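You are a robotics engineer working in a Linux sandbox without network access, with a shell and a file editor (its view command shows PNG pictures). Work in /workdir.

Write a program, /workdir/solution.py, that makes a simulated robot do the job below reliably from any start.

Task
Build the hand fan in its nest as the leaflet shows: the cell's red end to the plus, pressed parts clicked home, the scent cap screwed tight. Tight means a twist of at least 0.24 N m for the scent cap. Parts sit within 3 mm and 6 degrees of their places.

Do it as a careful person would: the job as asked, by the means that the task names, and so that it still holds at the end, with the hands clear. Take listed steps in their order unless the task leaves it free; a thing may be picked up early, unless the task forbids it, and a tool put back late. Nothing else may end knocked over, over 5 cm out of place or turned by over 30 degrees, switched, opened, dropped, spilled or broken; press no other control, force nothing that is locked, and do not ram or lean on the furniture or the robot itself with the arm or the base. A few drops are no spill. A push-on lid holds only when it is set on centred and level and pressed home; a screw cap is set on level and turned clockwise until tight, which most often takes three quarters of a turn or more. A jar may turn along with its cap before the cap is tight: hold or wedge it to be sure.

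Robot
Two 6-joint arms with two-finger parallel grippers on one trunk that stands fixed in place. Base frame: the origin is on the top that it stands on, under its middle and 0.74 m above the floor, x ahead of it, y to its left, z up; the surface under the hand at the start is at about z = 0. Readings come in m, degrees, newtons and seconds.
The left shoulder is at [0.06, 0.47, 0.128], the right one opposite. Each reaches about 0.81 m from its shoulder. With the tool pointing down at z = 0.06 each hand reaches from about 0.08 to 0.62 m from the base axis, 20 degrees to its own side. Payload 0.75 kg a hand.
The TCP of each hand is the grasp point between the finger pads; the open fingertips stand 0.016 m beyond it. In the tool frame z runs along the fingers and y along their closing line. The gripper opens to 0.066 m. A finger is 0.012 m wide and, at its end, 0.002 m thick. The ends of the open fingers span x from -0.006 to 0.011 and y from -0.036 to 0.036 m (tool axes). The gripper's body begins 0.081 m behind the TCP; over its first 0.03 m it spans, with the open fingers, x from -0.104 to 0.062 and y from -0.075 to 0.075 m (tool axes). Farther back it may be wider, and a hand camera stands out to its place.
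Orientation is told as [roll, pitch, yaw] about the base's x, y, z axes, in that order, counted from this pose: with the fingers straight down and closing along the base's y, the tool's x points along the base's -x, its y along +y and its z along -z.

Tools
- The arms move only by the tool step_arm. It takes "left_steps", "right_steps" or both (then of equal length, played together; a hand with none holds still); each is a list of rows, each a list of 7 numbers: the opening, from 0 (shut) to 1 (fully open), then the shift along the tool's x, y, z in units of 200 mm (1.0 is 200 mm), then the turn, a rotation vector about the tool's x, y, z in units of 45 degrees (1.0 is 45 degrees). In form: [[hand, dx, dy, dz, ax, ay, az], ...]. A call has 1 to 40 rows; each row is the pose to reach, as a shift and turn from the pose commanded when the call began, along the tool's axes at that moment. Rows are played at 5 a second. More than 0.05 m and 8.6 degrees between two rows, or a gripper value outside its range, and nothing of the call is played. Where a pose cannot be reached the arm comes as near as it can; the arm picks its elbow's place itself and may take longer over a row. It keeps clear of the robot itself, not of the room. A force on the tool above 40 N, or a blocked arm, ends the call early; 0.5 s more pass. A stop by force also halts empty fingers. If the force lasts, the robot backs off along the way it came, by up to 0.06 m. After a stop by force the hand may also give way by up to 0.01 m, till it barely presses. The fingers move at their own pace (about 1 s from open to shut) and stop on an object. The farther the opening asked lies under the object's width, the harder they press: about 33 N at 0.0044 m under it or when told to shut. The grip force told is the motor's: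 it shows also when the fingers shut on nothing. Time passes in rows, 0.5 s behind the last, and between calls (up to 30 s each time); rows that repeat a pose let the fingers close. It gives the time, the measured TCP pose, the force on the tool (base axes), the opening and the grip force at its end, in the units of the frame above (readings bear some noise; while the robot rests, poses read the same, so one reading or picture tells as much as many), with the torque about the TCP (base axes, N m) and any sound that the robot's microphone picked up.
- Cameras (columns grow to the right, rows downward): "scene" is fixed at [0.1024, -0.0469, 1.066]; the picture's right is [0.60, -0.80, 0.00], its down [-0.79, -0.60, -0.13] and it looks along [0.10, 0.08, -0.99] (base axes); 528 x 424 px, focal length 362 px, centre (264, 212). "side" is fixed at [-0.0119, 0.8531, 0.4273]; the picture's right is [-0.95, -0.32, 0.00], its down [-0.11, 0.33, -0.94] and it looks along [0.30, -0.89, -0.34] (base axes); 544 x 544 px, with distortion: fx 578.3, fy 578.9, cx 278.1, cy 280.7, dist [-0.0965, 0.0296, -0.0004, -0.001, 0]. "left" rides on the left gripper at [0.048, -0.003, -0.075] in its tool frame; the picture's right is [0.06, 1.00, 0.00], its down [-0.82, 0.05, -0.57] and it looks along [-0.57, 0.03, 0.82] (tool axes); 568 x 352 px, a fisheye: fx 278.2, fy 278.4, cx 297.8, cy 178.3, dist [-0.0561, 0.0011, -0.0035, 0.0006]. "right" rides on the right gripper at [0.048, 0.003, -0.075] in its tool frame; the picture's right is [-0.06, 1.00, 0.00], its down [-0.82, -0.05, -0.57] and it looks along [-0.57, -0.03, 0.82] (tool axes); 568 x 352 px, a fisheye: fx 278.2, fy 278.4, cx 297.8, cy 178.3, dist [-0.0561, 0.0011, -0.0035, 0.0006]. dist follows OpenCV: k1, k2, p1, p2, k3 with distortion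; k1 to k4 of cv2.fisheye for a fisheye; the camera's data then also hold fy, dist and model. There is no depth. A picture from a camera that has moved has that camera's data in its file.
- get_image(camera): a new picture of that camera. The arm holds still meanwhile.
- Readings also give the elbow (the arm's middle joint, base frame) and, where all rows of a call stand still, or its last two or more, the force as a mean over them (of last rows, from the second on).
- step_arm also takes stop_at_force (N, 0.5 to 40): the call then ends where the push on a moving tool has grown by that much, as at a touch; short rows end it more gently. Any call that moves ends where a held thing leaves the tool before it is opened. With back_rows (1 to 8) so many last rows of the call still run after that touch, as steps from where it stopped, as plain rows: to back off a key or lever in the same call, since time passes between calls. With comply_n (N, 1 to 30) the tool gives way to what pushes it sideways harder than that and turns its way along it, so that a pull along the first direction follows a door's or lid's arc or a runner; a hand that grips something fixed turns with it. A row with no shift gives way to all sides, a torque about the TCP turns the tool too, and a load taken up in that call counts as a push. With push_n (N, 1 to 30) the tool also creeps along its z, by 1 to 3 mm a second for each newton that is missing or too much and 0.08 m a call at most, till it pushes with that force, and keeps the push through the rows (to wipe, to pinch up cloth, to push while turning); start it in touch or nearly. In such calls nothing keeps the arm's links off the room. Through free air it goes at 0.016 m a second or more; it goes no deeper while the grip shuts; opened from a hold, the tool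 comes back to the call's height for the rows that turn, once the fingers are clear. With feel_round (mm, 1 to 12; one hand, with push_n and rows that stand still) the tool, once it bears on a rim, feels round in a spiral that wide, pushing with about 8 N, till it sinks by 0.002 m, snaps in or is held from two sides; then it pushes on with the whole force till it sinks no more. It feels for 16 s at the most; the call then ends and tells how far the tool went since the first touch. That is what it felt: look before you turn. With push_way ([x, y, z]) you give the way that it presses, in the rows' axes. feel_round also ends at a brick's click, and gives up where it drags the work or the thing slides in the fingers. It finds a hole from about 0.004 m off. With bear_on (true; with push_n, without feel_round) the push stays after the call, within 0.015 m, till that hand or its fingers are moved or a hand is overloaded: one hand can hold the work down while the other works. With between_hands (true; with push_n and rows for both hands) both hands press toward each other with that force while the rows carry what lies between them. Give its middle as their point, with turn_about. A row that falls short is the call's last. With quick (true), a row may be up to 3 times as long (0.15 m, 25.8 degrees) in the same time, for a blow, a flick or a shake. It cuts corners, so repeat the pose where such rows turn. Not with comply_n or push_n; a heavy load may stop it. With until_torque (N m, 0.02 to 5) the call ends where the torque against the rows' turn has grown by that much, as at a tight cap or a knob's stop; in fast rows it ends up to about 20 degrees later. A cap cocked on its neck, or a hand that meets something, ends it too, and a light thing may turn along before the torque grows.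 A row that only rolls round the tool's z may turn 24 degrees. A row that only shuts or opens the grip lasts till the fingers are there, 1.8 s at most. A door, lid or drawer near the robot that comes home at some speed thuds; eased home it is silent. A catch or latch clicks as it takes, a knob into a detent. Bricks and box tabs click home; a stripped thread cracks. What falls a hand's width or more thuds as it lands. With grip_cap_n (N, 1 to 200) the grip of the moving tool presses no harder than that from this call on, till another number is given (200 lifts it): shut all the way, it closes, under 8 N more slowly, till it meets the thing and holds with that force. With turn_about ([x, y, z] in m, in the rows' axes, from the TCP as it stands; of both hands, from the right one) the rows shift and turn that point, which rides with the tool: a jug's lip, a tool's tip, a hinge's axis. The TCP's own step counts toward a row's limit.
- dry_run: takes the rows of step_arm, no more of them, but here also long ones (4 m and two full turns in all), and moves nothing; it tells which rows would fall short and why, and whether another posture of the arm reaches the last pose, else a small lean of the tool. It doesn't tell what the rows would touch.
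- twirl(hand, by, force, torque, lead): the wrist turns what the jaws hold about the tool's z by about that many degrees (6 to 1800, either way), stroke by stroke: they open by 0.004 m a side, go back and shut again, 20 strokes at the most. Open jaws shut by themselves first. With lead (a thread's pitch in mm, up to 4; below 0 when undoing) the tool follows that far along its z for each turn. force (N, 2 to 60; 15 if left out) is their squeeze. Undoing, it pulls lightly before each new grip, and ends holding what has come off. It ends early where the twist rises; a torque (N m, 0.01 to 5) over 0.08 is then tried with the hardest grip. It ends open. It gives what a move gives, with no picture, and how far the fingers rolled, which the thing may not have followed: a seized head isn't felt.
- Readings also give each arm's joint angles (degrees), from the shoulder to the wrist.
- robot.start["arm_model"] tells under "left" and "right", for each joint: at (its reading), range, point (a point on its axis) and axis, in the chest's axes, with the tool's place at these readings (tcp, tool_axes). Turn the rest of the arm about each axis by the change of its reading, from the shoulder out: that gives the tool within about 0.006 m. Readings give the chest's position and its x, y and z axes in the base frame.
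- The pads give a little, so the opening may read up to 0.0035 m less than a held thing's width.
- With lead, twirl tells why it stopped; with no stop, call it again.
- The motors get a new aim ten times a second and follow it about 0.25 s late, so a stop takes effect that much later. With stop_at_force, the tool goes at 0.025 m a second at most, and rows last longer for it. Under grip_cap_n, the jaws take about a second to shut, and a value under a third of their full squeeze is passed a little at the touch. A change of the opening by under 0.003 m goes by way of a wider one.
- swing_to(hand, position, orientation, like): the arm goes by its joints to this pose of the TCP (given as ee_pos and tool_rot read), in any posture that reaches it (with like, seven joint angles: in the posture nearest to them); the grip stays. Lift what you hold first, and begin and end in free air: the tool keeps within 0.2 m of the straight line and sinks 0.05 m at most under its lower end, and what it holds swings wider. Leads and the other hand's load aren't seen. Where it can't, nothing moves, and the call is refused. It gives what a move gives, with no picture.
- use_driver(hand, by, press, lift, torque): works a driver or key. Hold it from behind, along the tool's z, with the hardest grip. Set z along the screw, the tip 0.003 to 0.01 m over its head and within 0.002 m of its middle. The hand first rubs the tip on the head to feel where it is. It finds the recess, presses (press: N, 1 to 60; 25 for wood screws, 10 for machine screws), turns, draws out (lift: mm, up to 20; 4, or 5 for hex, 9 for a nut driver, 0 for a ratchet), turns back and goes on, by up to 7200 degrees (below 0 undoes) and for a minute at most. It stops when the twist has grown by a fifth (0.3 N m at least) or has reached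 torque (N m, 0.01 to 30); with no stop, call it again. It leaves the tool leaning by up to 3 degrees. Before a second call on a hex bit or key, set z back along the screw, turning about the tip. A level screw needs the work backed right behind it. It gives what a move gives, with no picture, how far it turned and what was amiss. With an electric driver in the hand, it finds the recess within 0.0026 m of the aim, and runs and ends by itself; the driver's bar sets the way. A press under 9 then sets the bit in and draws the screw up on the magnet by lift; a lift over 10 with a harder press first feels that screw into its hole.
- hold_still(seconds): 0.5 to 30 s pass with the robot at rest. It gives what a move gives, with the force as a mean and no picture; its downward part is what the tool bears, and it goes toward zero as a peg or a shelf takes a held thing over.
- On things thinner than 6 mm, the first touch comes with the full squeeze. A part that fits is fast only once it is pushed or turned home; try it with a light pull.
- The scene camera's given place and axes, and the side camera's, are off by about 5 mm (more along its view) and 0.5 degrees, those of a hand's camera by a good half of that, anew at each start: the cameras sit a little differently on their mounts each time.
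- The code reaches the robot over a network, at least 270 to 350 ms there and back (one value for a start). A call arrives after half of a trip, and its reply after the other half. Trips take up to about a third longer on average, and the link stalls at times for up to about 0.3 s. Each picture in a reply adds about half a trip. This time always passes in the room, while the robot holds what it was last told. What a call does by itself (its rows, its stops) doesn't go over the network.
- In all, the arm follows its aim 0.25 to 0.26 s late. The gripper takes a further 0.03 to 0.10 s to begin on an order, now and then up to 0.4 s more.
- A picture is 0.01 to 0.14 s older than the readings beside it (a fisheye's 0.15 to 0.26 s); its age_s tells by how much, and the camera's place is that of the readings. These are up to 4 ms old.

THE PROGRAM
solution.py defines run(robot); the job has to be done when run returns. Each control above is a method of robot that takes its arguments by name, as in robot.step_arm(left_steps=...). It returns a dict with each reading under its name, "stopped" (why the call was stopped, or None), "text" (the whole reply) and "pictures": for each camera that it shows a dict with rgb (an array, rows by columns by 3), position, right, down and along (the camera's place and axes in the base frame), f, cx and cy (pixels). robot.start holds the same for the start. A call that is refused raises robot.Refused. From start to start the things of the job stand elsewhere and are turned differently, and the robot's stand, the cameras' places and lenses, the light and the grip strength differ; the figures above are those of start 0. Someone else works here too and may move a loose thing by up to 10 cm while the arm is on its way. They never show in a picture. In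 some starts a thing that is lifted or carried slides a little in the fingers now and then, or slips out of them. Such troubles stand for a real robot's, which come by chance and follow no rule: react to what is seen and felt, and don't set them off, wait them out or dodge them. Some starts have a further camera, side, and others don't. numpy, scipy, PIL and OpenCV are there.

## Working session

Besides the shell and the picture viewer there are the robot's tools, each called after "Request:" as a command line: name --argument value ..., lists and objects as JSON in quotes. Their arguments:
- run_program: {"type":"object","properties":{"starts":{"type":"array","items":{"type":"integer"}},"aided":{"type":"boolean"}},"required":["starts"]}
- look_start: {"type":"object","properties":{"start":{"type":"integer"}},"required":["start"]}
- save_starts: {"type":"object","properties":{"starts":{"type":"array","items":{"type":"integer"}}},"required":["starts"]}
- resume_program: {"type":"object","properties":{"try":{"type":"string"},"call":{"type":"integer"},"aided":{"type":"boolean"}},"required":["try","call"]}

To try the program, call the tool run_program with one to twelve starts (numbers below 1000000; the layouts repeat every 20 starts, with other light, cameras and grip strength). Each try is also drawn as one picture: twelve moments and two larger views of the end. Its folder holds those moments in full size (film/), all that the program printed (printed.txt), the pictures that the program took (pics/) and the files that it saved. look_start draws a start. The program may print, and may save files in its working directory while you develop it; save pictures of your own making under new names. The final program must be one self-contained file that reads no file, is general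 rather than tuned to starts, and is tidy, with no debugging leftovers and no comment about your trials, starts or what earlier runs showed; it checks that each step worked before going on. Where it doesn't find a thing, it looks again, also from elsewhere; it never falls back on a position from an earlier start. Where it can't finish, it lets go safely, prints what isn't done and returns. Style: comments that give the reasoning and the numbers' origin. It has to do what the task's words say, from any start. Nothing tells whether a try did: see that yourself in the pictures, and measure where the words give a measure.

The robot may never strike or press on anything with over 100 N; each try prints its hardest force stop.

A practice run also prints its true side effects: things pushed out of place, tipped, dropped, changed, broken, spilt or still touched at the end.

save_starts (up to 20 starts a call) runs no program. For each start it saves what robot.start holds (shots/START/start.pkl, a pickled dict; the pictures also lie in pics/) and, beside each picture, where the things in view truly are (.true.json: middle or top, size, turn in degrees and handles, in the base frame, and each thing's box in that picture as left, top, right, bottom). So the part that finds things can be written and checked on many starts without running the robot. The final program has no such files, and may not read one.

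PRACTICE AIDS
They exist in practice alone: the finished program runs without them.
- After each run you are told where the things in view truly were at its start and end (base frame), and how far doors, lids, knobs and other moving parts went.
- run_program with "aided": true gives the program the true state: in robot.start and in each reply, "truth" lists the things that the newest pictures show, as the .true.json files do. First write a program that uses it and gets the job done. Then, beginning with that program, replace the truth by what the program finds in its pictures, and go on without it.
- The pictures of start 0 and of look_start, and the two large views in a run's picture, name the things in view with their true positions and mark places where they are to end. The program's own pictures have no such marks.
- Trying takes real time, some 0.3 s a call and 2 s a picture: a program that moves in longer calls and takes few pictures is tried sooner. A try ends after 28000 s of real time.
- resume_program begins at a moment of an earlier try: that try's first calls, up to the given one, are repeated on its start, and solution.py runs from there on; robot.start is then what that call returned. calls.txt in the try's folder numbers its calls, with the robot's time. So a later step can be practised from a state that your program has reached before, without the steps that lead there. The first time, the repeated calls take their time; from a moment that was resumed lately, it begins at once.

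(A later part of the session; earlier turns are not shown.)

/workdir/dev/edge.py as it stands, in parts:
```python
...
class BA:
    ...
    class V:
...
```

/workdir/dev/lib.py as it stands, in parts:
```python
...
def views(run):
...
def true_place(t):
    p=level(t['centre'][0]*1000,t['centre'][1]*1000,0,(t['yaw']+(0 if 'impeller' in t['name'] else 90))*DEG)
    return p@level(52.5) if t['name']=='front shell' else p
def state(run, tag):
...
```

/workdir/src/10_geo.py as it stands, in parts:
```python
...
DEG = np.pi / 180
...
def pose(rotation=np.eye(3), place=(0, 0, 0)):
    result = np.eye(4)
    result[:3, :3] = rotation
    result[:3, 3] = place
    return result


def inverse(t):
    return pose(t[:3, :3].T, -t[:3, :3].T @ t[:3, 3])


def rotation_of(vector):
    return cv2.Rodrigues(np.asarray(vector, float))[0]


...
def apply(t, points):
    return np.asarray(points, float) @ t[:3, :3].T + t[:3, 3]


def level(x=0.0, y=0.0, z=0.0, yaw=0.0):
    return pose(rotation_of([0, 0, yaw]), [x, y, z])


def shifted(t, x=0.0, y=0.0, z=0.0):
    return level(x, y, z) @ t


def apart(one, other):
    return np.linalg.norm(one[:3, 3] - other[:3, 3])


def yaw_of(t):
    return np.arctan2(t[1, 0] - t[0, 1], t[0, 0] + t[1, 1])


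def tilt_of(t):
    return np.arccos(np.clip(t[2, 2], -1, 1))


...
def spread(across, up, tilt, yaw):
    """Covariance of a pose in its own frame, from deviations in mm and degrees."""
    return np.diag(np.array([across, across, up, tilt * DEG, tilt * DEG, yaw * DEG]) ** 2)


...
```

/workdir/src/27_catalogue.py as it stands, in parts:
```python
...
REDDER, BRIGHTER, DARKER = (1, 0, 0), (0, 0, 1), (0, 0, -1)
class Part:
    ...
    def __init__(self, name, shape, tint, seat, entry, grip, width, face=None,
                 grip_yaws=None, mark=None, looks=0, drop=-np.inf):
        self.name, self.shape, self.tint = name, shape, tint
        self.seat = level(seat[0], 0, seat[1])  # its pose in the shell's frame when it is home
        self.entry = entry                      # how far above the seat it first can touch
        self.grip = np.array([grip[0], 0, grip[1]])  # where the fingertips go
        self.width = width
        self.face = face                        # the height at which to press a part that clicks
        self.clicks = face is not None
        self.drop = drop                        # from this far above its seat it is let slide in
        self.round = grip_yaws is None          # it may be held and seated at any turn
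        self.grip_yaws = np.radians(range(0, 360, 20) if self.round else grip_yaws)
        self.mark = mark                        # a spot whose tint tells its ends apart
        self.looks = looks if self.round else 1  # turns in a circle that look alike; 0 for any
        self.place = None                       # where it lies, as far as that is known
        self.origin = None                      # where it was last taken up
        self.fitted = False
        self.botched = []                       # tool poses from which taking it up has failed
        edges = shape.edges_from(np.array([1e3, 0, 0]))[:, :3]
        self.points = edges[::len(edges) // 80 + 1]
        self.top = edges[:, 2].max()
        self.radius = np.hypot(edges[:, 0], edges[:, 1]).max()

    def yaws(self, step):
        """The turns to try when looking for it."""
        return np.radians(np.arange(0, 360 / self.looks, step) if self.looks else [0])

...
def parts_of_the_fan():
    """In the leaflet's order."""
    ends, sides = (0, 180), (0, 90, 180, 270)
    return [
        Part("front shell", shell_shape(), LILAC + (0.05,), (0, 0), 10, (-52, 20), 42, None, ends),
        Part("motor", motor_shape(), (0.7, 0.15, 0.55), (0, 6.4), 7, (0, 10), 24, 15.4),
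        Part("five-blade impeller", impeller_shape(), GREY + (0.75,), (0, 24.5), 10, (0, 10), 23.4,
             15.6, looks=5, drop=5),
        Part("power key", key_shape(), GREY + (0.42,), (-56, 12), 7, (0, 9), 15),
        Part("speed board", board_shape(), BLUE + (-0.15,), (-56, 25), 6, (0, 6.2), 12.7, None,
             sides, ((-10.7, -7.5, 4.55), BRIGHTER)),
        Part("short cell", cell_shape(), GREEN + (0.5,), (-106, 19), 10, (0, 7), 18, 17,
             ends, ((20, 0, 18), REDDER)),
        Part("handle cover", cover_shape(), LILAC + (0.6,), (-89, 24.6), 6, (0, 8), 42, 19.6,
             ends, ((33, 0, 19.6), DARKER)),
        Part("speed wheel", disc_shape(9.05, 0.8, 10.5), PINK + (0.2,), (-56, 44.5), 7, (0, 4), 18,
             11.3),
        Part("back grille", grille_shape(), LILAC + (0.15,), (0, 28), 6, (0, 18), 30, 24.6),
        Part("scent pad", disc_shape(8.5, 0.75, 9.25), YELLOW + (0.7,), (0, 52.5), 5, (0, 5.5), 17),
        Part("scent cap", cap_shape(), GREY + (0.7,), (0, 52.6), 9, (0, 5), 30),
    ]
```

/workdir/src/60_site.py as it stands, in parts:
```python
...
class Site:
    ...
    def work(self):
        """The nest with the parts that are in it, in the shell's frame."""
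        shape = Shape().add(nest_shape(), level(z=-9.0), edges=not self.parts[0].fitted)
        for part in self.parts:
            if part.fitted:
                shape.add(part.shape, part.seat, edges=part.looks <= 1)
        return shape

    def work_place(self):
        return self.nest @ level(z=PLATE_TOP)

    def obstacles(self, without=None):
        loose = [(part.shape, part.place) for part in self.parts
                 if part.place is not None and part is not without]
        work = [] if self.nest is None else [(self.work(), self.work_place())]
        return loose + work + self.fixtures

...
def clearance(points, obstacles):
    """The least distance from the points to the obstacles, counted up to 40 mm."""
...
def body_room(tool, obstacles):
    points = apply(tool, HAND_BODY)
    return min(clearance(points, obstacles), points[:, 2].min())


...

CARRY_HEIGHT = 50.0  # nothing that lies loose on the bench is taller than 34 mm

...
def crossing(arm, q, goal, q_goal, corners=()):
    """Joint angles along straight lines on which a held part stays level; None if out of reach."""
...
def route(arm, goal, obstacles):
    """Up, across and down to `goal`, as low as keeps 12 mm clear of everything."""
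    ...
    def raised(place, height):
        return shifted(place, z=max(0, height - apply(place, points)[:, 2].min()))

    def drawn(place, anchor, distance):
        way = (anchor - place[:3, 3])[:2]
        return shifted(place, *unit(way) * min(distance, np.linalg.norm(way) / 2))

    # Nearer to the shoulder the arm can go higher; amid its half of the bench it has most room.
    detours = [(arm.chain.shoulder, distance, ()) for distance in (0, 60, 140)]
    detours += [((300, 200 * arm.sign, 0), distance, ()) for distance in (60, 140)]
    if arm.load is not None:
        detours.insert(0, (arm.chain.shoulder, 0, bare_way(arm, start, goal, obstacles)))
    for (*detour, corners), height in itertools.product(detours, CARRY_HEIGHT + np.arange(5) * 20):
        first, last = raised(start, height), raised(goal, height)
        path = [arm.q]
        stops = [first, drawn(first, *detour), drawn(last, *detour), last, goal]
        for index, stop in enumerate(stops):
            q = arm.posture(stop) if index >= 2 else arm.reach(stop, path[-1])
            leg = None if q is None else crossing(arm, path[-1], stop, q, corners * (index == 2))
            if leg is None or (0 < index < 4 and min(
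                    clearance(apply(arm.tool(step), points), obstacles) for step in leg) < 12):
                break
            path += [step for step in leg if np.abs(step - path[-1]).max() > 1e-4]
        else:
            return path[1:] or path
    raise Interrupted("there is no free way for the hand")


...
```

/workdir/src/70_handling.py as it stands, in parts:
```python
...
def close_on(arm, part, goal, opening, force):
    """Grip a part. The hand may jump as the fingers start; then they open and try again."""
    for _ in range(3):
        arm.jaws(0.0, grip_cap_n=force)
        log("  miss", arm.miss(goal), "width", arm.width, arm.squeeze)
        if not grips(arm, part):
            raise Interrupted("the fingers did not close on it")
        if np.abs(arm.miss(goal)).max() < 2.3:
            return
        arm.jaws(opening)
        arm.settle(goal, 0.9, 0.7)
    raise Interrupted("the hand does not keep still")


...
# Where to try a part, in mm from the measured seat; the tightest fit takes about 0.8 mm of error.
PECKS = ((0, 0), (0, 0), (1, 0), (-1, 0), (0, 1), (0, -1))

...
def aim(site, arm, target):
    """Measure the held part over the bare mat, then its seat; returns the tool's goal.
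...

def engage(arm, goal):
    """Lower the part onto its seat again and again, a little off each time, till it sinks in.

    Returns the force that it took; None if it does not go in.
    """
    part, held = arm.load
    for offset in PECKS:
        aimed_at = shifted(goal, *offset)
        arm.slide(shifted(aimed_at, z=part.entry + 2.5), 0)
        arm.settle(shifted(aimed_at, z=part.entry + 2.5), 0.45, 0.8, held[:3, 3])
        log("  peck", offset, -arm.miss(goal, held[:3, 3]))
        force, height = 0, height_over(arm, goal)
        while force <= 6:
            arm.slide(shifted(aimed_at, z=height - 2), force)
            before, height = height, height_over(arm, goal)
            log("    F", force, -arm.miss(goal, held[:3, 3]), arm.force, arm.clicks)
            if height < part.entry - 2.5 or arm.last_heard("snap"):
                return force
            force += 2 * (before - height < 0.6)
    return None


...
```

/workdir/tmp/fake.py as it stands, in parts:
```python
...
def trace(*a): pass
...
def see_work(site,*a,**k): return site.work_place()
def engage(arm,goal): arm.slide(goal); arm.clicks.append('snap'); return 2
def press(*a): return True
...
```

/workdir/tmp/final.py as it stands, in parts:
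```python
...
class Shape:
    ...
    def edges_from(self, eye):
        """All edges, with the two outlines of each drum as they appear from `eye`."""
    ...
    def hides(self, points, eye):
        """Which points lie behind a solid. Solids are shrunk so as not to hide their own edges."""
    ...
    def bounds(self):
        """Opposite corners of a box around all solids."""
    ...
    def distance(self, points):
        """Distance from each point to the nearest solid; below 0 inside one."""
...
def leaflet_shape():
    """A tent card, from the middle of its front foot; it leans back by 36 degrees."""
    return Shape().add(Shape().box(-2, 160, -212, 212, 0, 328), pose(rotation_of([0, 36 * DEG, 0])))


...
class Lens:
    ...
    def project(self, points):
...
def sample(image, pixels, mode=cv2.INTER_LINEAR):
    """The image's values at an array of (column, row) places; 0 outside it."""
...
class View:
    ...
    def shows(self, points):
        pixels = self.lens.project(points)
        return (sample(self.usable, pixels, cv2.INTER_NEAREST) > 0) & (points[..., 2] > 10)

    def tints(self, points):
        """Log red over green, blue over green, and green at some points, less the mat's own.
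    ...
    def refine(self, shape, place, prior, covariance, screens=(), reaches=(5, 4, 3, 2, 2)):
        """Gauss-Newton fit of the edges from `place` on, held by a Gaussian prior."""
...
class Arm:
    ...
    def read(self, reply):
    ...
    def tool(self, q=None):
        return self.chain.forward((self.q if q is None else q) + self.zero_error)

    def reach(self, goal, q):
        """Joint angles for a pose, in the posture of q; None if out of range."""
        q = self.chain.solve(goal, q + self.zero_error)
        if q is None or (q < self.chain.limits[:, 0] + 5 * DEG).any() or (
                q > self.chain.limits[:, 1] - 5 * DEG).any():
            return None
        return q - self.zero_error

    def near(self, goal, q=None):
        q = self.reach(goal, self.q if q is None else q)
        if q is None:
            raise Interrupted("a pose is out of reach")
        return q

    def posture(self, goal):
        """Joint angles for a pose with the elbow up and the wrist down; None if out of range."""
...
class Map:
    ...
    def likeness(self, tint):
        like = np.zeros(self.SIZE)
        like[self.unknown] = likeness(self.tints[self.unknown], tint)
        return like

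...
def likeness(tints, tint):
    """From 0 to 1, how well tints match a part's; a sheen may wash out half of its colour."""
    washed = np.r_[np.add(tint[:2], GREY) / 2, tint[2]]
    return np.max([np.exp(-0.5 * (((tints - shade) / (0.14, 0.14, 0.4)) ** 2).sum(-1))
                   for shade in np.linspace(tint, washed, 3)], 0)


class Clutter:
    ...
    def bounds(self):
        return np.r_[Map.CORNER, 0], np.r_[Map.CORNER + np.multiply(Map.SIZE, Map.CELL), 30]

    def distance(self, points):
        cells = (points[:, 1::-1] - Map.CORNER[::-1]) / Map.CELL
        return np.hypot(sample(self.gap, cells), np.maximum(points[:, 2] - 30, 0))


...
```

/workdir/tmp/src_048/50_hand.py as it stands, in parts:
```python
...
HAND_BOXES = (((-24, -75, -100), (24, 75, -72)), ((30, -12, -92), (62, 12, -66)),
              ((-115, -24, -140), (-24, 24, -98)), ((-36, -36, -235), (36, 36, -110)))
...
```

```bash
cd /workdir; grep -l "leaflet \[" runs/054*/notes.txt; grep -n "^##\|^!m\|^!!\|plan" runs/054_start101/notes.txt | grep -B4 -A1 "leaflet" | cut -c1-150; echo; grep -h "stroke" runs/054_start10[0128]/notes.txt | sed 's/\[\]//; s/ \[[0-9 -]*\]//g' | cut -c1-110; echo; grep -n -A32 "## five-blade" runs/054_start111/notes.txt | grep -v "found\|mark\|merit" | head -50 | cut -c1-170
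```

```text
runs/054_start101/notes.txt
126:## speed board left False lean 20 [200. 300.   0.]
133:  plan 0.5845141894384868 0.35892223568528014
134:## speed board left True lean 0 [345.48  43.53  38.  ]
155:  plan 1.2101072759227023 0.7623180816637181
156:!m hand fan leaflet [560.  47. 133.] -> [565.  50. 133.] tilt 0
157:## short cell left True lean 0 [295.48  43.38  34.  ]

  stroke 0.25 0.06  ['grille y-18 t0', 'nt cap y94 t0']
  stroke after flick 0.25 0.06  ['grille y-20 t0', 'nt cap y89 t0']
  stroke after flick 0.27 0.06  ['grille y-22 t0', 'nt cap y87 t0']
  stroke after flick 0.27 0.06  ['grille y-24 t0', 'nt cap y84 t0']
  stroke 0.05 0.06 ['pop', 'snap'] ['grille y45 t0', 'nt cap y-59 t0']
  stroke 0.00 0.06 ['pop', 'snap'] ['grille y45 t0', 'nt cap y-98 t0']
  stroke 0.05 0.06 ['pop', 'snap'] ['grille y45 t0', 'nt cap y-137 t0']
  stroke 0.23 0.06 ['pop', 'snap'] ['grille y44 t0', 'nt cap y-165 t0']
  stroke after flick 0.27 0.06 ['pop', 'snap'] ['grille y36 t0', 'nt cap y-173 t0']
  stroke after flick 0.29 0.06 ['pop', 'snap'] ['grille y29 t0', 'nt cap y-180 t0']
  stroke after flick 0.29 0.06 ['pop', 'snap'] ['grille y22 t0', 'nt cap y172 t0']
  stroke 0.29 0.06  ['grille y14 t0', 'nt cap y-144 t0']
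  stroke after flick 0.29 0.06  ['grille y6 t0', 'nt cap y-159 t0']
  stroke after flick 0.29 0.06  ['grille y-1 t0', 'nt cap y-165 t0']
  stroke after flick 0.29 0.06  ['grille y-8 t0', 'nt cap y-172 t0']
  stroke 0.25 0.06  ['grille y50 t0', 'nt cap y136 t0']
  stroke after flick 0.27 0.06  ['grille y45 t0', 'nt cap y129 t0']
  stroke after flick 0.27 0.06  ['grille y42 t0', 'nt cap y126 t0']
  stroke after flick 0.29 0.06  ['grille y40 t0', 'nt cap y122 t0']

79:## five-blade impeller left True lean 10 [299.09 -63.27  39.5 ]
80-  v36 l five-blade impeller sup 0.95 n 162 [ 1.69  0.89  2.47 -0.22  0.03 -0.32] peller [126 213   8] y112 t0
81-  v37 l five-blade impeller sup 0.90 n 150 [ 0.14 -0.14 -0.53  0.01 -0.09  0.05] peller [126 213   8] y112 t0
82-  miss [0.18 0.   0.64] width 22.599999999999998 22.5
83-  v38 l five-blade impeller held sup 0.86 n 107 [ 0.03  0.1  -0.05  0.17 -0.26 -0.14] peller [126 213  23] y112 t0
84-  v39 l five-blade impeller held sup 0.86 n 107 [ 0.03  0.13 -0.02 -0.08  0.02 -0.05] peller [260  34  60] y-178 t0
85-   [196] step_arm stopped in row 4 (left hand): the held thing left the tool; the commanded pose is now the measured one ['stopped in row 4 (left hand): the held thing
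86-      ~ 190 None [-0.36  0.82 -0.24] [-0.2  0.5 -5.2] [-0.1  -0.03 -0.07  0.18  0.13 -0.02]
87-!! fitting the five-blade impeller stopped in row 4 (left hand): the held thing left the tool; the commanded pose is now the measured one ['peller [313 -52  45] y141 t
88-   [203] step_arm stopped in row 8 (left hand): the held thing left the tool; the commanded pose is now the measured one ['heard: thud', 'stopped in row 8 (left hand):
89-      ~ 200 0 [-5.48 -2.33 -4.56] [ 0.1 -1.2 -5.1] [-0.11 -0.03  0.16  0.19 -0.24 -0.01]
90-!! fitting the five-blade impeller stopped in row 8 (left hand): the held thing left the tool; the commanded pose is now the measured one ['peller [260  55   8] y-168 
--
116:## five-blade impeller right True lean 10 [299.09 -63.27  39.5 ]
117-  v54 r five-blade impeller sup 0.93 n 162 [ 5.32 -0.59  3.58  0.02 -0.19 71.56] peller [260  55   8] y-168 t0
118-  v55 r five-blade impeller sup 0.92 n 153 [-0.08 -0.14  0.03  0.02  0.07  0.11] peller [260  55   8] y-168 t0
119-  miss [-0.26 -0.17  0.19] width 22.599999999999998 22.5
120-  v56 r five-blade impeller held sup 0.87 n 98 [ 0.05 -0.    0.01  0.02  0.02 -0.04] peller [259  55  23] y-168 t0
121-  v57 r five-blade impeller held sup 0.78 n 97 [ 0.15  0.   -0.3   0.16 -0.13 -0.04] peller [263  33  61] y102 t0
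122-  v58 r five-blade impeller held sup 0.78 n 98 [ 0.1   0.02 -0.12 -0.14  0.02 -0.06] peller [303 -64  57] y102 t1
123-  v59 r work sup 0.53 n 317 [-0.68  0.05  0.63 -0.19 -0.05  0.07]
124-  peck (0, 0) [-0.2  -0.25 13.15]
125-    F 0 [-0.1   0.34 12.17] [-2.9 -7.6 -0.1] []
126-    F 0 [ 0.05 -0.09  9.56] [1.4 0.  2.4] []
127-    F 0 [-1.5   1.89  8.8 ] [-2.4 -7.3  0.1] []
128-    F 0 [-1.48 -0.34  6.48] [1.4 2.5 1.8] []
129-    press 2 [-1.32 -0.88  4.29] [1.4 4.  2.7] []
130-  v60 r work sup 0.62 n 324 [-0.82 -0.75  0.94 -0.27  0.14 -0.37]
131-  v61 r seated sup 0.93 n 152 [-1.21  0.42  2.64  0.42 -0.23 32.54] peller [301 -61  43] y102 t0
132-   [300] step_arm None ['heard: snap']
133-  push [0.57 0.75 0.93] [2.4 4.8 4.7] ['snap']
134-== checkpoint done2 call 301
135-  plan 3.045361403389489 2.326568290445551
136-## power key left True lean 10 [243.09 -63.19  25.5 ]
137-  v62 l power key sup 0.84 n 81 [ 1.24 -1.78 -0.86 -0.12 -0.28  0.01] er key [299 216   6] y131 t0
138-  v63 l power key sup 0.90 n 80 [ 0.27 -0.03  1.29 -0.1  -0.43 -0.02] er key [299 216   6] y131 t0
139-  miss [0.08 0.05 0.44] width 13.6 23.5
140-  v64 l power key held sup 0.71 n 35 [0.03 0.13 0.14 0.23 0.3  0.  ] er key [299 215  21] y131 t1
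141-  v65 l power key held sup 0.71 n 35 [-0.1   0.1   0.62  0.29  0.22 -0.  ] er key [245  42  47] y-9 t1
142-  v66 l power key held sup 0.70 n 37 [-0.11  0.77  0.2  -0.31  0.05  0.  ] er key [244 -59  42] y-10 t1
143-  v67 l work sup 0.71 n 326 [-0.52 -1.13  1.07 -0.19  0.18 -0.31]
144-  plus 1.8063818 0.6574226
145-  peck (0, 0) [ 0.13 -0.35  8.71]
146-    F 0 [1.08 0.04 5.58] [ 1.7 -1.3  2.1] []
147-    F 0 [ 0.01 -0.48  3.41] [ 0.2 -1.5  2.3] []
148-    press 2 [-0.39  0.05  0.71] [-0.3  1.6  7.3] []
```

```bash
cd /workdir; grep -A75 "## scent pad" runs/054_start108/notes.txt | grep -v "found\|mark\|merit\|    F " | head -42 | cut -c1-170
```

```text
## scent pad right True lean 10 [399.46 -59.8   65.  ]
  v134 r scent pad sup 1.00 n 76 [ 1.29 -1.72 -0.54  0.01 -0.05  0.48] nt pad [ 249 -237    5] y-33 t0
  v135 r scent pad sup 1.00 n 76 [ 0.32  0.37 -0.07 -0.02 -0.26 -0.08] nt pad [ 249 -237    5] y-33 t0
  miss [0.5  0.05 1.4 ] width 15.6 19.8
  v136 r scent pad held sup 0.86 n 35 [ 0.28  0.44  0.19  0.03 -0.1   0.  ] nt pad [ 250 -236   19] y-33 t0
  v137 r scent pad held sup 0.80 n 35 [-0.09 -0.17  0.27  0.04 -0.08 -0.  ] nt pad [ 399 -166   81] y-53 t0
  v138 r scent pad held sup 0.89 n 35 [ 0.2   0.45 -1.05 -0.17 -0.04  0.  ] nt pad [399 -61  79] y-53 t0
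  v139 r work sup 0.67 n 511 [-0.24  0.09  0.66  0.06 -0.07 -0.41]
  peck (0, 0) [-0.3  -0.19  7.67]
  peck (0, 0) [ 0.59 -0.2   8.36]
  peck (1, 0) [ 0.23 -0.43  6.79]
  peck (-1, 0) [-0.98 -0.77  7.67]
  peck (0, 1) [-0.36  1.08  6.79]
  peck (0, -1) [-0.27 -0.82  7.08]
  v140 r scent pad held sup 0.72 n 36 [ 0.64  0.9   0.9  -0.03  0.15 -0.  ] nt pad [ 403 -163   82] y-66 t1
  v141 r scent pad held sup 0.86 n 35 [ 0.32  0.49 -1.06 -0.06  0.16  0.  ] nt pad [398 -60  80] y-66 t1
  v142 r work sup 0.67 n 512 [ 0.9   0.43  0.76 -0.02 -0.17 -0.03]
  peck (0, 0) [-0.06 -0.49  8.37]
  peck (0, 0) [ 0.15 -0.22  7.06]
  peck (1, 0) [ 0.3  -0.81  5.87]
  peck (-1, 0) [-0.99 -0.38  7.46]
--
## scent pad right True lean 10 [399.46 -59.8   65.  ]
  v160 r scent pad sup 0.96 n 76 [-0.17  1.88 -0.05  0.12  0.02 -0.09] nt pad [ 250 -235    5] y-65 t0
  v161 r scent pad sup 1.00 n 76 [ 0.    0.27 -0.05  0.15 -0.12 -0.05] nt pad [ 250 -235    5] y-65 t0
  miss [-0.11  0.7   0.7 ] width 15.5 25.7
  v162 r scent pad held sup 1.00 n 36 [ 0.11  0.07  0.16 -0.03 -0.23  0.  ] nt pad [ 252 -234   20] y-65 t1
  v163 r scent pad held sup 0.83 n 35 [-0.02 -0.15  0.07  0.22 -0.14  0.  ] nt pad [ 399 -163   82] y-85 t1
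  v164 r scent pad held sup 0.71 n 35 [-0.03  0.11 -0.02  0.18 -0.07 -0.  ] nt pad [399 -60  81] y-85 t2
  v165 r work sup 0.68 n 514 [ 0.22 -0.07  0.99  0.09 -0.21 -0.11]
  peck (0, 0) [ 0.07 -0.42  7.73]
    press 2 [1.82 1.36 1.36] [5.  7.6 9.9] []
    press 4 [1.48 1.04 1.35] [-0.2 -1.3  8.3] []
  v166 r work sup 0.67 n 581 [ 1.08  0.45  0.38  0.07 -0.2   0.06]
  v167 r seated sup 0.93 n 54 [ 0.47  1.05 -0.46  0.69 -1.48 -0.01] nt pad [401 -60  68] y-85 t0
== checkpoint done9 call 1195
  plan 0.44446774147208107 0.4444657245721888
## scent cap right True lean 10 [399.46 -59.8   67.1 ]
  v168 r scent cap sup 0.81 n 78 [ 3.99  1.01 -1.21  0.05  0.07  0.16] nt cap [ 154 -105    7] y-164 t0
  v169 r scent cap sup 0.78 n 78 [ 0.02  0.13  0.52  0.12 -0.33 -0.01] nt cap [ 154 -105    7] y-164 t0
  miss [0.07 1.27 1.88] width 29.2 23.1
  v170 r scent cap held sup 0.96 n 52 [ 0.16  0.07 -0.08 -0.07 -0.11 -0.  ] nt cap [ 153 -105   21] y-165 t0
```

```bash
cd /workdir; cat > tmp/t1.py <<'E'
exec(open('/workdir/dev/lib.py').read())
last=None
for i,v in enumerate(views('054_start101')):
    t=[t for t in v.truth if 'leaflet' in t['name']]
    c=t and (tuple(np.round(np.array(t[0]['centre'])*1000)),t[0]['yaw'])
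    if (c and c!=last) or 52<i<66: print(i,v.name,v.side,v.call,c,v.tool[:3,3],v.tool[:3,0])
    last=c or last
site=state('054_start101','done3'); print([ (p[:3,3],yaw_of(p)/DEG) for s,p in site.fixtures])
E
python3 tmp/t1.py | cut -c1-200; sed -n 126,156p runs/054_start101/notes.txt | cut -c1-150 | grep -v "   F "
```

```text
8 survey right 48 ((np.float64(560.0), np.float64(47.0), np.float64(133.0)), -92.0) [ 178.71 -127.7   219.1 ] [-0.97 -0.    0.25]
53 work left 281 ((np.float64(560.0), np.float64(47.0), np.float64(133.0)), -92.0) [347.5   44.39  79.13] [-0.99  0.   -0.16]
54 seated left 281 ((np.float64(560.0), np.float64(47.0), np.float64(133.0)), -92.0) [347.5   44.39  79.13] [-0.99  0.   -0.16]
55 speed board left 285 [] [560.51 328.32  60.39] [-0.29 -0.9   0.34]
56 speed board left 288 [] [559.57 322.93  43.92] [-0.29 -0.89  0.34]
57 speed board held left 296 [] [560.69 323.65  36.96] [-0.3  -0.89  0.34]
58 speed board left 310 [] [202.79 300.6   60.24] [-1.  0.  0.]
59 speed board left 313 [] [204.33 300.67  47.  ] [-1.   -0.01  0.01]
60 speed board held left 318 [] [203.81 299.94  37.47] [-1.    0.01  0.  ]
61 speed board held left 321 [] [304.32 154.83  71.03] [-0.01  1.   -0.01]
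62 speed board held left 324 ((np.float64(565.0), np.float64(50.0), np.float64(133.0)), -94.0) [346.6   40.38  70.81] [-0.01  1.    0.  ]
63 work left 324 ((np.float64(565.0), np.float64(50.0), np.float64(133.0)), -94.0) [346.6   40.38  70.81] [-0.01  1.    0.  ]
64 work left 343 ((np.float64(565.0), np.float64(50.0), np.float64(133.0)), -94.0) [345.95  39.73  88.94] [-0.01  1.   -0.01]
65 seated left 343 ((np.float64(565.0), np.float64(50.0), np.float64(133.0)), -94.0) [345.95  39.73  88.94] [-0.01  1.   -0.01]
[(array([0., 0., 0.]), np.float64(0.0)), (array([0., 0., 0.]), np.float64(0.0)), (array([462.5,  55. ,   0. ]), np.float64(-1.5)), (array([0., 0., 0.]), np.float64(0.0))]
## speed board left False lean 20 [200. 300.   0.]
  v55 l speed board sup 0.68 n 309 [ 1.38  1.76 -0.9   0.38  0.06 -0.25]  board [556 313  14] y162 t0
      mark speed board [ 0.51  0.05 -0.   -0.28]
  v56 l speed board sup 0.74 n 282 [-0.35  0.06  0.28 -0.36 -0.32  0.02]  board [556 313  14] y162 t0
  miss [-0.3   0.77 -1.2 ] width 11.9 22.0
  v57 l speed board held sup 0.66 n 181 [ 0.27 -0.07  0.08  0.42  0.18 -0.13]  board [557 313  29] y162 t0
  down -0.07549205793046454
  plan 0.5845141894384868 0.35892223568528014
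## speed board left True lean 0 [345.48  43.53  38.  ]
  v58 l speed board sup 0.75 n 281 [ 0.51 -0.21  0.5   0.17 -0.22 -0.06]  board [199 297  14] y0 t0
      mark speed board [ 0.52 -0.72 -0.34 -0.53]
  v59 l speed board sup 0.73 n 303 [-0.07  0.06 -0.   -0.07  0.12 -0.17]  board [199 297  14] y0 t0
  miss [ 0.26 -0.36  1.15] width 11.9 22.4
  v60 l speed board held sup 0.62 n 146 [-0.05  0.3   0.17  0.83  0.06 -0.22]  board [199 297  29] y-1 t1
  v61 l speed board held sup 0.69 n 147 [-0.03 -0.23  0.23 -0.62  0.17 -0.35]  board [303 155  63] y-89 t1
  v62 l speed board held sup 0.58 n 146 [-0.03 -0.08 -0.01 -0.45  0.15  0.19]  board [345  40  61] y-89 t1
  v63 l work sup 0.77 n 532 [ 0.23  0.24  1.69 -0.39  0.21  0.25]
  plus 1.5561919 0.5502316
  peck (0, 0) [0.6  0.25 8.67]
    press 2 [-0.8   0.84 -0.2 ] [ 3.4 -3.3  5.3] []
    press 2 [-0.89  0.83 -0.31] [ 3.2 -4.7  8.3] []
    press 4 [-0.9   0.72 -0.4 ] [0.2 1.6 8.8] []
  v64 l work sup 0.81 n 584 [-1.32  0.37  0.63 -0.3   0.24  0.05]
  plus 1.6321187 0.5851769
  v65 l seated sup 0.75 n 253 [-0.32  0.59  0.66 -0.01 -0.07 -0.09]  board [343  41  49] y-90 t0
== checkpoint done4 call 343
  plan 1.2101072759227023 0.7623180816637181
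!m hand fan leaflet [560.  47. 133.] -> [565.  50. 133.] tilt 0
```

```bash
cd /workdir; cat > tmp/t1.py <<'E'
exec(open('/workdir/dev/lib.py').read())
site=state('054_start101','done3'); V=views('054_start101'); leaf=[site.fixtures[2]]
def body(step): return [np.array(list(itertools.product(*(np.linspace(a, b, (b - a) // step + 2) for a, b in zip(*box))))) for box in HAND_BOXES]
true=[(leaflet_shape(),level(560,47,0,-2*DEG)@level(-102))]
for i in (55,56,57):
    print(i,[[round(float(clearance(apply(V[i].tool,b),L))) for b in body(s)] for s in (37,5) for L in (leaf,true)])
t=[t for t in V[8].truth if 'leaflet' in t['name']][0]; print(t)
arm=site.arms[0]; part=site.parts[4]; arm.opening=28
goal=shifted(V[55].tool); path=route(arm,goal,site.obstacles())
B=np.vstack(body(8))
print([round(float(clearance(apply(arm.tool(q),B),true))) for q in path])
E
python3 tmp/t1.py | cut -c1-400
```

```text
55 [[40, 27, 40, 40], [40, 32, 40, 40], [40, 27, 40, 40], [40, 32, 40, 40]]
56 [[39, 21, 40, 40], [40, 26, 40, 40], [39, 21, 40, 40], [40, 26, 40, 40]]
57 [[40, 22, 40, 40], [40, 27, 40, 40], [40, 22, 40, 40], [40, 27, 40, 40]]
{'name': 'hand fan leaflet', 'centre': [0.56, 0.047, 0.133], 'size': [0.42, 0.193, 0.265], 'yaw': -92.0, 'tilt': 0, 'foot_top_z': [0.0, 0.265]}
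[40, 40, 40, 40, 40, 40, 40, 40, 40, 40, 38, 20, 16, 19, 40, 40, 39, 32]
```

```bash
cd /workdir; cp -r src tmp/src_054; python3 - <<'E'
p='src/60_site.py'; s=open(p).read()
old=s[s.index("    for (*detour, corners), height in itertools.product(detours"):s.index("            path += [step for step in leg if")]
new='''    # The arm cuts corners at speed, so the hand's body gives tall things a wide berth if it can.
    for berth, (*detour, corners), height in itertools.product((28, 0), detours, CARRY_HEIGHTS):
        first, last = raised(start, height), raised(goal, height)
        berth = min(berth, body_room(first, obstacles) - 2, body_room(last, obstacles) - 2)
        path = [arm.q]
        stops = [first, drawn(first, *detour), drawn(last, *detour), last, goal]
        for index, stop in enumerate(stops):
            q = arm.posture(stop) if index >= 2 else arm.reach(stop, path[-1])
            leg = None if q is None else crossing(arm, path[-1], stop, q, corners * (index == 2))
            if leg is None or 0 < index < 4 and any(
                    clearance(apply(tool, points), obstacles) < 12
                    or body_room(tool, obstacles) < berth for tool in map(arm.tool, leg)):
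                break
'''
s=s.replace(old,new)
s=s.replace("CARRY_HEIGHT = 50.0  # nothing that lies loose on the bench is taller than 34 mm","CARRY_HEIGHTS = (50, 70, 90, 110, 130)  # nothing that lies loose is taller than 34 mm")
open(p,'w').write(s)
p='src/70_handling.py'; s=open(p).read()
s=s.replace('''PECKS = ((0, 0), (0, 0), (1, 0), (-1, 0), (0, 1), (0, -1))''','''PECKS = [[(0, 0), (0, 0), (x, y), (-x, -y), (-y, x), (y, -x)]
         for x, y in ((1, 0), (1.2, 1.2), (2, 0))]''')
s=s.replace("def engage(arm, goal):","def engage(arm, goal, offsets):").replace("    for offset in PECKS:\n","    for offset in offsets:\n")
s=s.replace("        for _ in range(3):\n            goal = aim(site, arm, target)","        for offsets in PECKS:\n            goal = aim(site, arm, target)").replace("engage(arm, goal)\n","engage(arm, goal, offsets)\n")
open(p,'w').write(s)
E
sed -i 's/def engage(arm,goal)/def engage(arm,goal,*a)/' tmp/fake.py; grep -n CARRY_HEIGHT src/*; grep -h "^DROP" runs/053*/notes.txt | cut -c1-140
```

```text
src/60_site.py:94:CARRY_HEIGHTS = (50, 70, 90, 110, 130)  # nothing that lies loose is taller than 34 mm
src/60_site.py:160:    for berth, (*detour, corners), height in itertools.product((28, 0), detours, CARRY_HEIGHTS):
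DROP short cell on work from [296.  -5.  50.] moved [-2.  3.] z 19.0 tilt 1 BAD []
DROP handle cover on back grille from [ 405. -153.   50.] moved [ 3. 30.] z 17.0 tilt 27 BAD []
DROP speed wheel on scent cap from [ 433. -281.   50.] moved [-23. -15.] z 6.0 tilt 0 OK []
DROP scent pad on scent cap from [ 422. -257.   50.] moved [40. 24.] z 5.0 tilt 0 OK []
DROP scent cap on speed wheel from [ 414. -302.   50.] moved [ 8. 19.] z 12.0 tilt 24 BAD []
DROP handle cover on work from [211. -79.  66.] moved [-0.  8.] z 52.0 tilt 16 BAD []
DROP back grille on scent pad from [ 333. -375.   50.] moved [-13.  11.] z 19.0 tilt 10 BAD []
DROP scent cap on scent pad from [ 353. -368.   50.] moved [42. -2.] z 7.0 tilt 180 BAD []
DROP scent pad on work from [351. -73.  78.] moved [  5. -84.] z 5.0 tilt 180 BAD []
DROP short cell on work from [346.  85.  50.] moved [-0. -3.] z 19.0 tilt 1 BAD []
DROP handle cover on scent cap from [ 418. -292.   50.] moved [5. 1.] z 15.0 tilt 22 BAD []
DROP speed wheel on scent pad from [195. -83.  50.] moved [-27.  -6.] z 6.0 tilt 0 OK []
DROP back grille on scent cap from [ 416. -264.   50.] moved [-45. -18.] z 28.0 tilt 30 BAD []
DROP scent pad on speed wheel from [182. -80.  50.] moved [ 4. -8.] z 5.0 tilt 0 OK []
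DROP back grille on scent cap from [ 173. -165.   50.] moved [ 7. 24.] z 15.0 tilt 0 OK []
DROP scent pad on back grille from [ 154. -130.   50.] moved [15. 32.] z 5.0 tilt 180 BAD []
DROP short cell on work from [242. -97.  50.] moved [  7. -28.] z 9.0 tilt 100 OK []
DROP handle cover on scent cap from [ 342. -277.   50.] moved [ 10. -37.] z 16.0 tilt 152 BAD [('scent pad', 17)]
DROP speed wheel on scent cap from [ 299. -264.   50.] moved [-8. 23.] z 6.0 tilt 0 OK []
DROP back grille on speed wheel from [ 282. -245.   50.] moved [18. 11.] z 18.0 tilt 6 BAD []
DROP five-blade impeller on work from [ 454. -147.   54.] moved [ -1. -22.] z 36.0 tilt 23 BAD []
DROP power key on speed wheel from [ 354. -319.   50.] moved [-27.   0.] z 7.0 tilt 64 BAD []
DROP short cell on speed wheel from [ 361. -312.   50.] moved [-3.  2.] z 9.0 tilt 3 OK []
DROP speed wheel on short cell from [ 332. -318.   50.] moved [ 9. -9.] z 6.0 tilt 0 OK []
DROP back grille on scent pad from [ 436. -336.   50.] moved [ 13. -15.] z 15.0 tilt 0 OK []
DROP scent pad on back grille from [ 424. -324.   50.] moved [22. 29.] z 5.0 tilt 180 BAD []
DROP scent cap on short cell from [ 334. -287.   50.] moved [-18.  22.] z 7.0 tilt 0 OK []
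DROP scent pad on short cell from [ 294. -252.   50.] moved [ -3. -42.] z 5.0 tilt 0 OK []
DROP scent cap on short cell from [ 281. -250.   50.] moved [-23. -14.] z 7.0 tilt 0 OK []
```

```bash
cd /workdir; cat > src/67_stray.py <<'E'


# --------------------------------------------------------------------------------------
# A part that has fallen may lean on something or lie on its side. It is sought in space.
# --------------------------------------------------------------------------------------

def edge_layers(view, slack):
    """For eight directions, how clear an edge with that normal lies within `slack` px."""
    blurred = cv2.GaussianBlur(view.image, (0, 0), 0.9)
    dx, dy = (cv2.Sobel(blurred, cv2.CV_32F, *order) / 8 for order in ((1, 0), (0, 1)))
    full = np.sqrt((dx ** 2 + dy ** 2).sum(2)) + 1e-6
    for angle in np.arange(8) * np.pi / 8:
        share = np.linalg.norm(dx * np.cos(angle) + dy * np.sin(angle), axis=2) / full
        layer = np.float32(share ** 8 * full / (full + 10) * view.usable)
        yield cv2.blur(cv2.dilate(layer, np.ones((slack, slack))), (slack, slack))


def attitudes(part):
    """Rotations some 12 degrees apart. Only a small part can come to lie on its side."""
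    for tilt, yaw in itertools.product(np.radians(range(0, 97 if part.radius < 30 else 49, 12)),
                                       part.yaws(12)):
        ways = np.linspace(0, 2 * np.pi, int(30 * np.sin(tilt)) + 1, endpoint=False)
        for way in (0.5 * np.pi, -0.5 * np.pi) if part.rolls else ways:
            yield level(yaw=yaw) @ pose(rotation_of([tilt * np.cos(way), tilt * np.sin(way), 0]))


def guesses(part, views, near, known):
    """Poses within 60 mm of `near` at which a part meets most edges and its own colour.

    What the views show is spread through a block of cells, so that for each attitude a sum of
    shifted slices of the block rates all places at once.
    """
    low, high = part.shape.bounds()
    middle, size = (low + high) / 2, np.linalg.norm(high - low) / 2
    cell = max(1.2, size / 16)
    rim, counts = int(size / cell) + 2, (np.array([120, 120, 80]) / (2 * cell)).astype(int)
    corner = np.r_[near[:2] - 60, 4]
    block = corner + (np.moveaxis(np.indices(2 * counts + 2 * rim), 0, -1) - rim) * cell
    taken = block[..., 2] < -2
    for shape, place in known:
        if clearance(block[::8, ::8, ::8].reshape(-1, 3), [(shape, place)]) < 20:
            gaps = shape.distance(apply(inverse(place), block.reshape(-1, 3)))
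            taken |= gaps.reshape(taken.shape) < -1
    colour, layers = -2.0 * np.float32(taken), []
    for view in views:
        points = np.float32(apply(inverse(view.camera), block))
        pixels = view.lens.project(points)
        colour += likeness(view.tints(points), part.tint) * view.shows(points) / len(views)
        layers.append([sample(layer, pixels) for layer in edge_layers(view, int(2.6 * cell))])
    flesh = np.array(list(itertools.product(*np.linspace(low, high, 13).T)))
    flesh = flesh[part.shape.distance(flesh) < 0]
    flesh = flesh[np.linspace(0, len(flesh) - 1, 23).astype(int)]

    def under(volume, offset):
        x, y, z = np.round(offset / cell).astype(int) + rim
        return volume[x::2, y::2, z::2][:counts[0], :counts[1], :counts[2]]
    found = []
    for attitude in attitudes(part):
        attitude = attitude @ level(*-middle)
        merit = 0.25 * sum(under(colour, point) for point in apply(attitude, flesh)) / len(flesh)
        for view, volumes in zip(views, layers):
            place = inverse(view.camera) @ shifted(attitude, *near[:2], 20)
            edges = part.shape.edges_from(inverse(place)[:3, 3])
            edges = edges[::len(edges) // 70 + 1]
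            edges = edges[~part.shape.hides(edges[:, :3], inverse(place)[:3, 3])]
            normals = view.trace(edges, place)[1]
            ways = np.round(np.arctan2(normals[:, 1], normals[:, 0]) * 8 / np.pi).astype(int) % 8
            merit += sum(under(volumes[way], point) for way, point
                         in zip(ways, apply(attitude, edges[:, :3]))) / len(edges) / len(views)
        best = np.unravel_index(merit.argmax(), merit.shape)
        found.append((merit[best], shifted(attitude, *(corner + 2 * cell * np.array(best)))))
    return [place for _, place in sorted(found, key=lambda pair: -pair[0])[:20]]


def agreed(part, views, place, screens):
    """Fit a part in one view after the other; returns the mean support, and the pose."""
    covariance = spread(3, 3, 6, 6)
    for reaches in ((7, 5, 4), (4, 3, 2), (2, 2)):
        supports = []
        for view in views:
            back = inverse(view.camera)
            fit = view.refine(part.shape, back @ place, back @ place, covariance,
                              [(shape, back @ other) for shape, other in screens], reaches)
            place, supports = view.camera @ fit.place, supports + [fit.support]
            covariance = fit.covariance + spread(0.6, 0.6, 0.2 * reaches[0], 0.2 * reaches[0])
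    return np.mean(supports), place
E
python3 - <<'E'
p='/workdir/src/27_catalogue.py'; s=open(p).read()
s=s.replace("grip_yaws=None, mark=None, looks=0, drop=-np.inf):","grip_yaws=None, mark=None, looks=0, drop=-np.inf, rolls=False):")
s=s.replace("        self.place = None                       # where it lies","        self.rolls = rolls                      # it looks the same at any turn about its x axis\n        self.place = None                       # where it lies")
s=s.replace("ends, ((20, 0, 18), REDDER)),","ends, ((20, 0, 18), REDDER), rolls=True),")
open(p,'w').write(s)
E
cat > tmp/stray.py <<'E'
exec(open('/workdir/dev/lib.py').read())
def log(*a): pass
cases=[]
for r in sorted(glob.glob('/workdir/runs/053_*')):
    run=os.path.basename(r); V=[v for v in views(run) if v.name.startswith('drop')]
    for k,g in itertools.groupby(V,lambda v:(v.name,tuple(v.expected[:3,3]))): cases.append((run,list(g)))
def setup(run,vs):
    site=state(run,'done-1'); T={}
    for v in vs:
        for t in v.truth: T[t['name']]=t
    name=vs[0].name[5:]
    for p,f in zip(site.parts,vs[0].fitted):
        p.fitted=f; t=T.get(p.name)
        p.place=true_place(t) if t and not f and p.name!=name and t['centre'][2]*1000<p.top/2+3 and (t['tilt']<5 or 'cell' in p.name) else None
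    site.fixtures=[]
    return site,[p for p in site.parts if p.name==name][0],T.get(name)
if __name__=='__main__':
  sel=[int(a) for a in sys.argv[1:]]; out={}
  for i,(run,vs) in enumerate(cases):
    if sel and i not in sel: continue
    site,part,t=setup(run,vs); t0=time.time(); G=guesses(part,vs,vs[0].expected[:3,3],site.obstacles()); t1=time.time()
    R=[agreed(part,vs,g,[(site.work(),site.work_place())]) for g in G]; k=int(np.argmax([r[0] for r in R])); s,pl=R[k]
    mid=apply(pl,np.mean(part.shape.bounds(),0)); c=np.array(t['centre'])*1000 if t else mid*0
    print(i,run[-2:],part.name,len(vs),'true tilt',t and t['tilt'],'| rank',k,'sup %.2f'%s,'tilt %.0f'%(tilt_of(pl)/DEG),'err',(mid-c).round(),'%.0f+%.0fs'%(t1-t0,time.time()-t1),flush=True)
    pickle.dump((G,R),open(f'/workdir/tmp/stray_{i}.pkl','wb'))
E
(python3 tmp/stray.py $(seq 0 2 30) > tmp/s0.txt 2>&1 &); timeout 560 python3 tmp/stray.py $(seq 1 2 30) > tmp/s1.txt 2>&1; sort -n tmp/s0.txt tmp/s1.txt
```

```text
0 90 short cell 3 true tilt 1 | rank 0 sup 0.91 tilt 6 err [ 1. -1.  1.] 23+3s
1 90 handle cover 3 true tilt 27 | rank 19 sup 0.89 tilt 27 err [ 1. -3.  2.] 18+3s
2 90 speed wheel 3 true tilt 0 | rank 4 sup 0.91 tilt 4 err [-0. -2. -2.] 14+3s
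3 90 scent pad 3 true tilt 0 | rank 5 sup 0.94 tilt 1 err [ 1. -1. -0.] 13+3s
4 90 scent cap 3 true tilt 24 | rank 0 sup 0.93 tilt 22 err [ 1. -2.  1.] 11+3s
5 91 handle cover 3 true tilt 16 | rank 2 sup 0.83 tilt 15 err [ 1. -4.  0.] 20+4s
6 91 back grille 3 true tilt 10 | rank 5 sup 0.95 tilt 10 err [-3. -1.  0.] 2+5s
7 91 scent cap 3 true tilt 180 | rank 2 sup 1.00 tilt 1 err [-4. -1.  1.] 9+3s
8 92 scent pad 3 true tilt 180 | rank 5 sup 0.61 tilt 45 err [-6. 98. 59.] 24+3s
9 93 short cell 3 true tilt 1 | rank 14 sup 0.86 tilt 7 err [ 1.  1. -0.] 24+4s
10 93 handle cover 3 true tilt 22 | rank 12 sup 0.89 tilt 21 err [1. 0. 1.] 19+4s
11 93 speed wheel 3 true tilt 0 | rank 16 sup 0.89 tilt 4 err [ 2.  3. -1.] 12+3s
12 93 back grille 3 true tilt 30 | rank 4 sup 0.93 tilt 30 err [ 1. -0.  0.] 2+4s
13 93 scent pad 3 true tilt 0 | rank 5 sup 0.88 tilt 2 err [ 2.  3. -1.] 9+2s
14 94 back grille 3 true tilt 0 | rank 5 sup 0.91 tilt 0 err [-5.  4.  1.] 2+4s
15 94 scent pad 3 true tilt 180 | rank 16 sup 0.79 tilt 5 err [-6.  4. -1.] 11+2s
16 95 short cell 3 true tilt 100 | rank 6 sup 0.91 tilt 6 err [-4. -1.  1.] 20+3s
17 95 handle cover 3 true tilt 152 | rank 7 sup 0.67 tilt 30 err [-7. -4. -4.] 14+3s
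18 95 speed wheel 3 true tilt 0 | rank 8 sup 0.89 tilt 2 err [-7. -2. -4.] 12+3s
19 95 back grille 3 true tilt 6 | rank 14 sup 0.93 tilt 6 err [-6. -3. -1.] 2+4s
20 96 five-blade impeller 3 true tilt 23 | rank 9 sup 0.68 tilt 22 err [ 3. -2.  2.] 16+3s
21 96 power key 3 true tilt 64 | rank 19 sup 0.83 tilt 66 err [ 1. -1. -1.] 12+3s
22 96 short cell 3 true tilt 3 | rank 1 sup 0.88 tilt 2 err [ 2. -2. -1.] 17+3s
23 96 speed wheel 3 true tilt 0 | rank 5 sup 0.92 tilt 1 err [ 1. -1. -3.] 12+2s
24 96 back grille 3 true tilt 0 | rank 18 sup 0.92 tilt 0 err [ 1. -3.  0.] 2+5s
25 96 scent pad 3 true tilt 180 | rank 4 sup 0.94 tilt 1 err [ 3. -2. -2.] 13+3s
26 96 scent cap 3 true tilt 0 | rank 13 sup 0.85 tilt 11 err [ 3. -1. -4.] 11+3s
27 97 scent pad 3 true tilt 0 | rank 15 sup 0.97 tilt 4 err [ 4.  1. -1.] 13+2s
```

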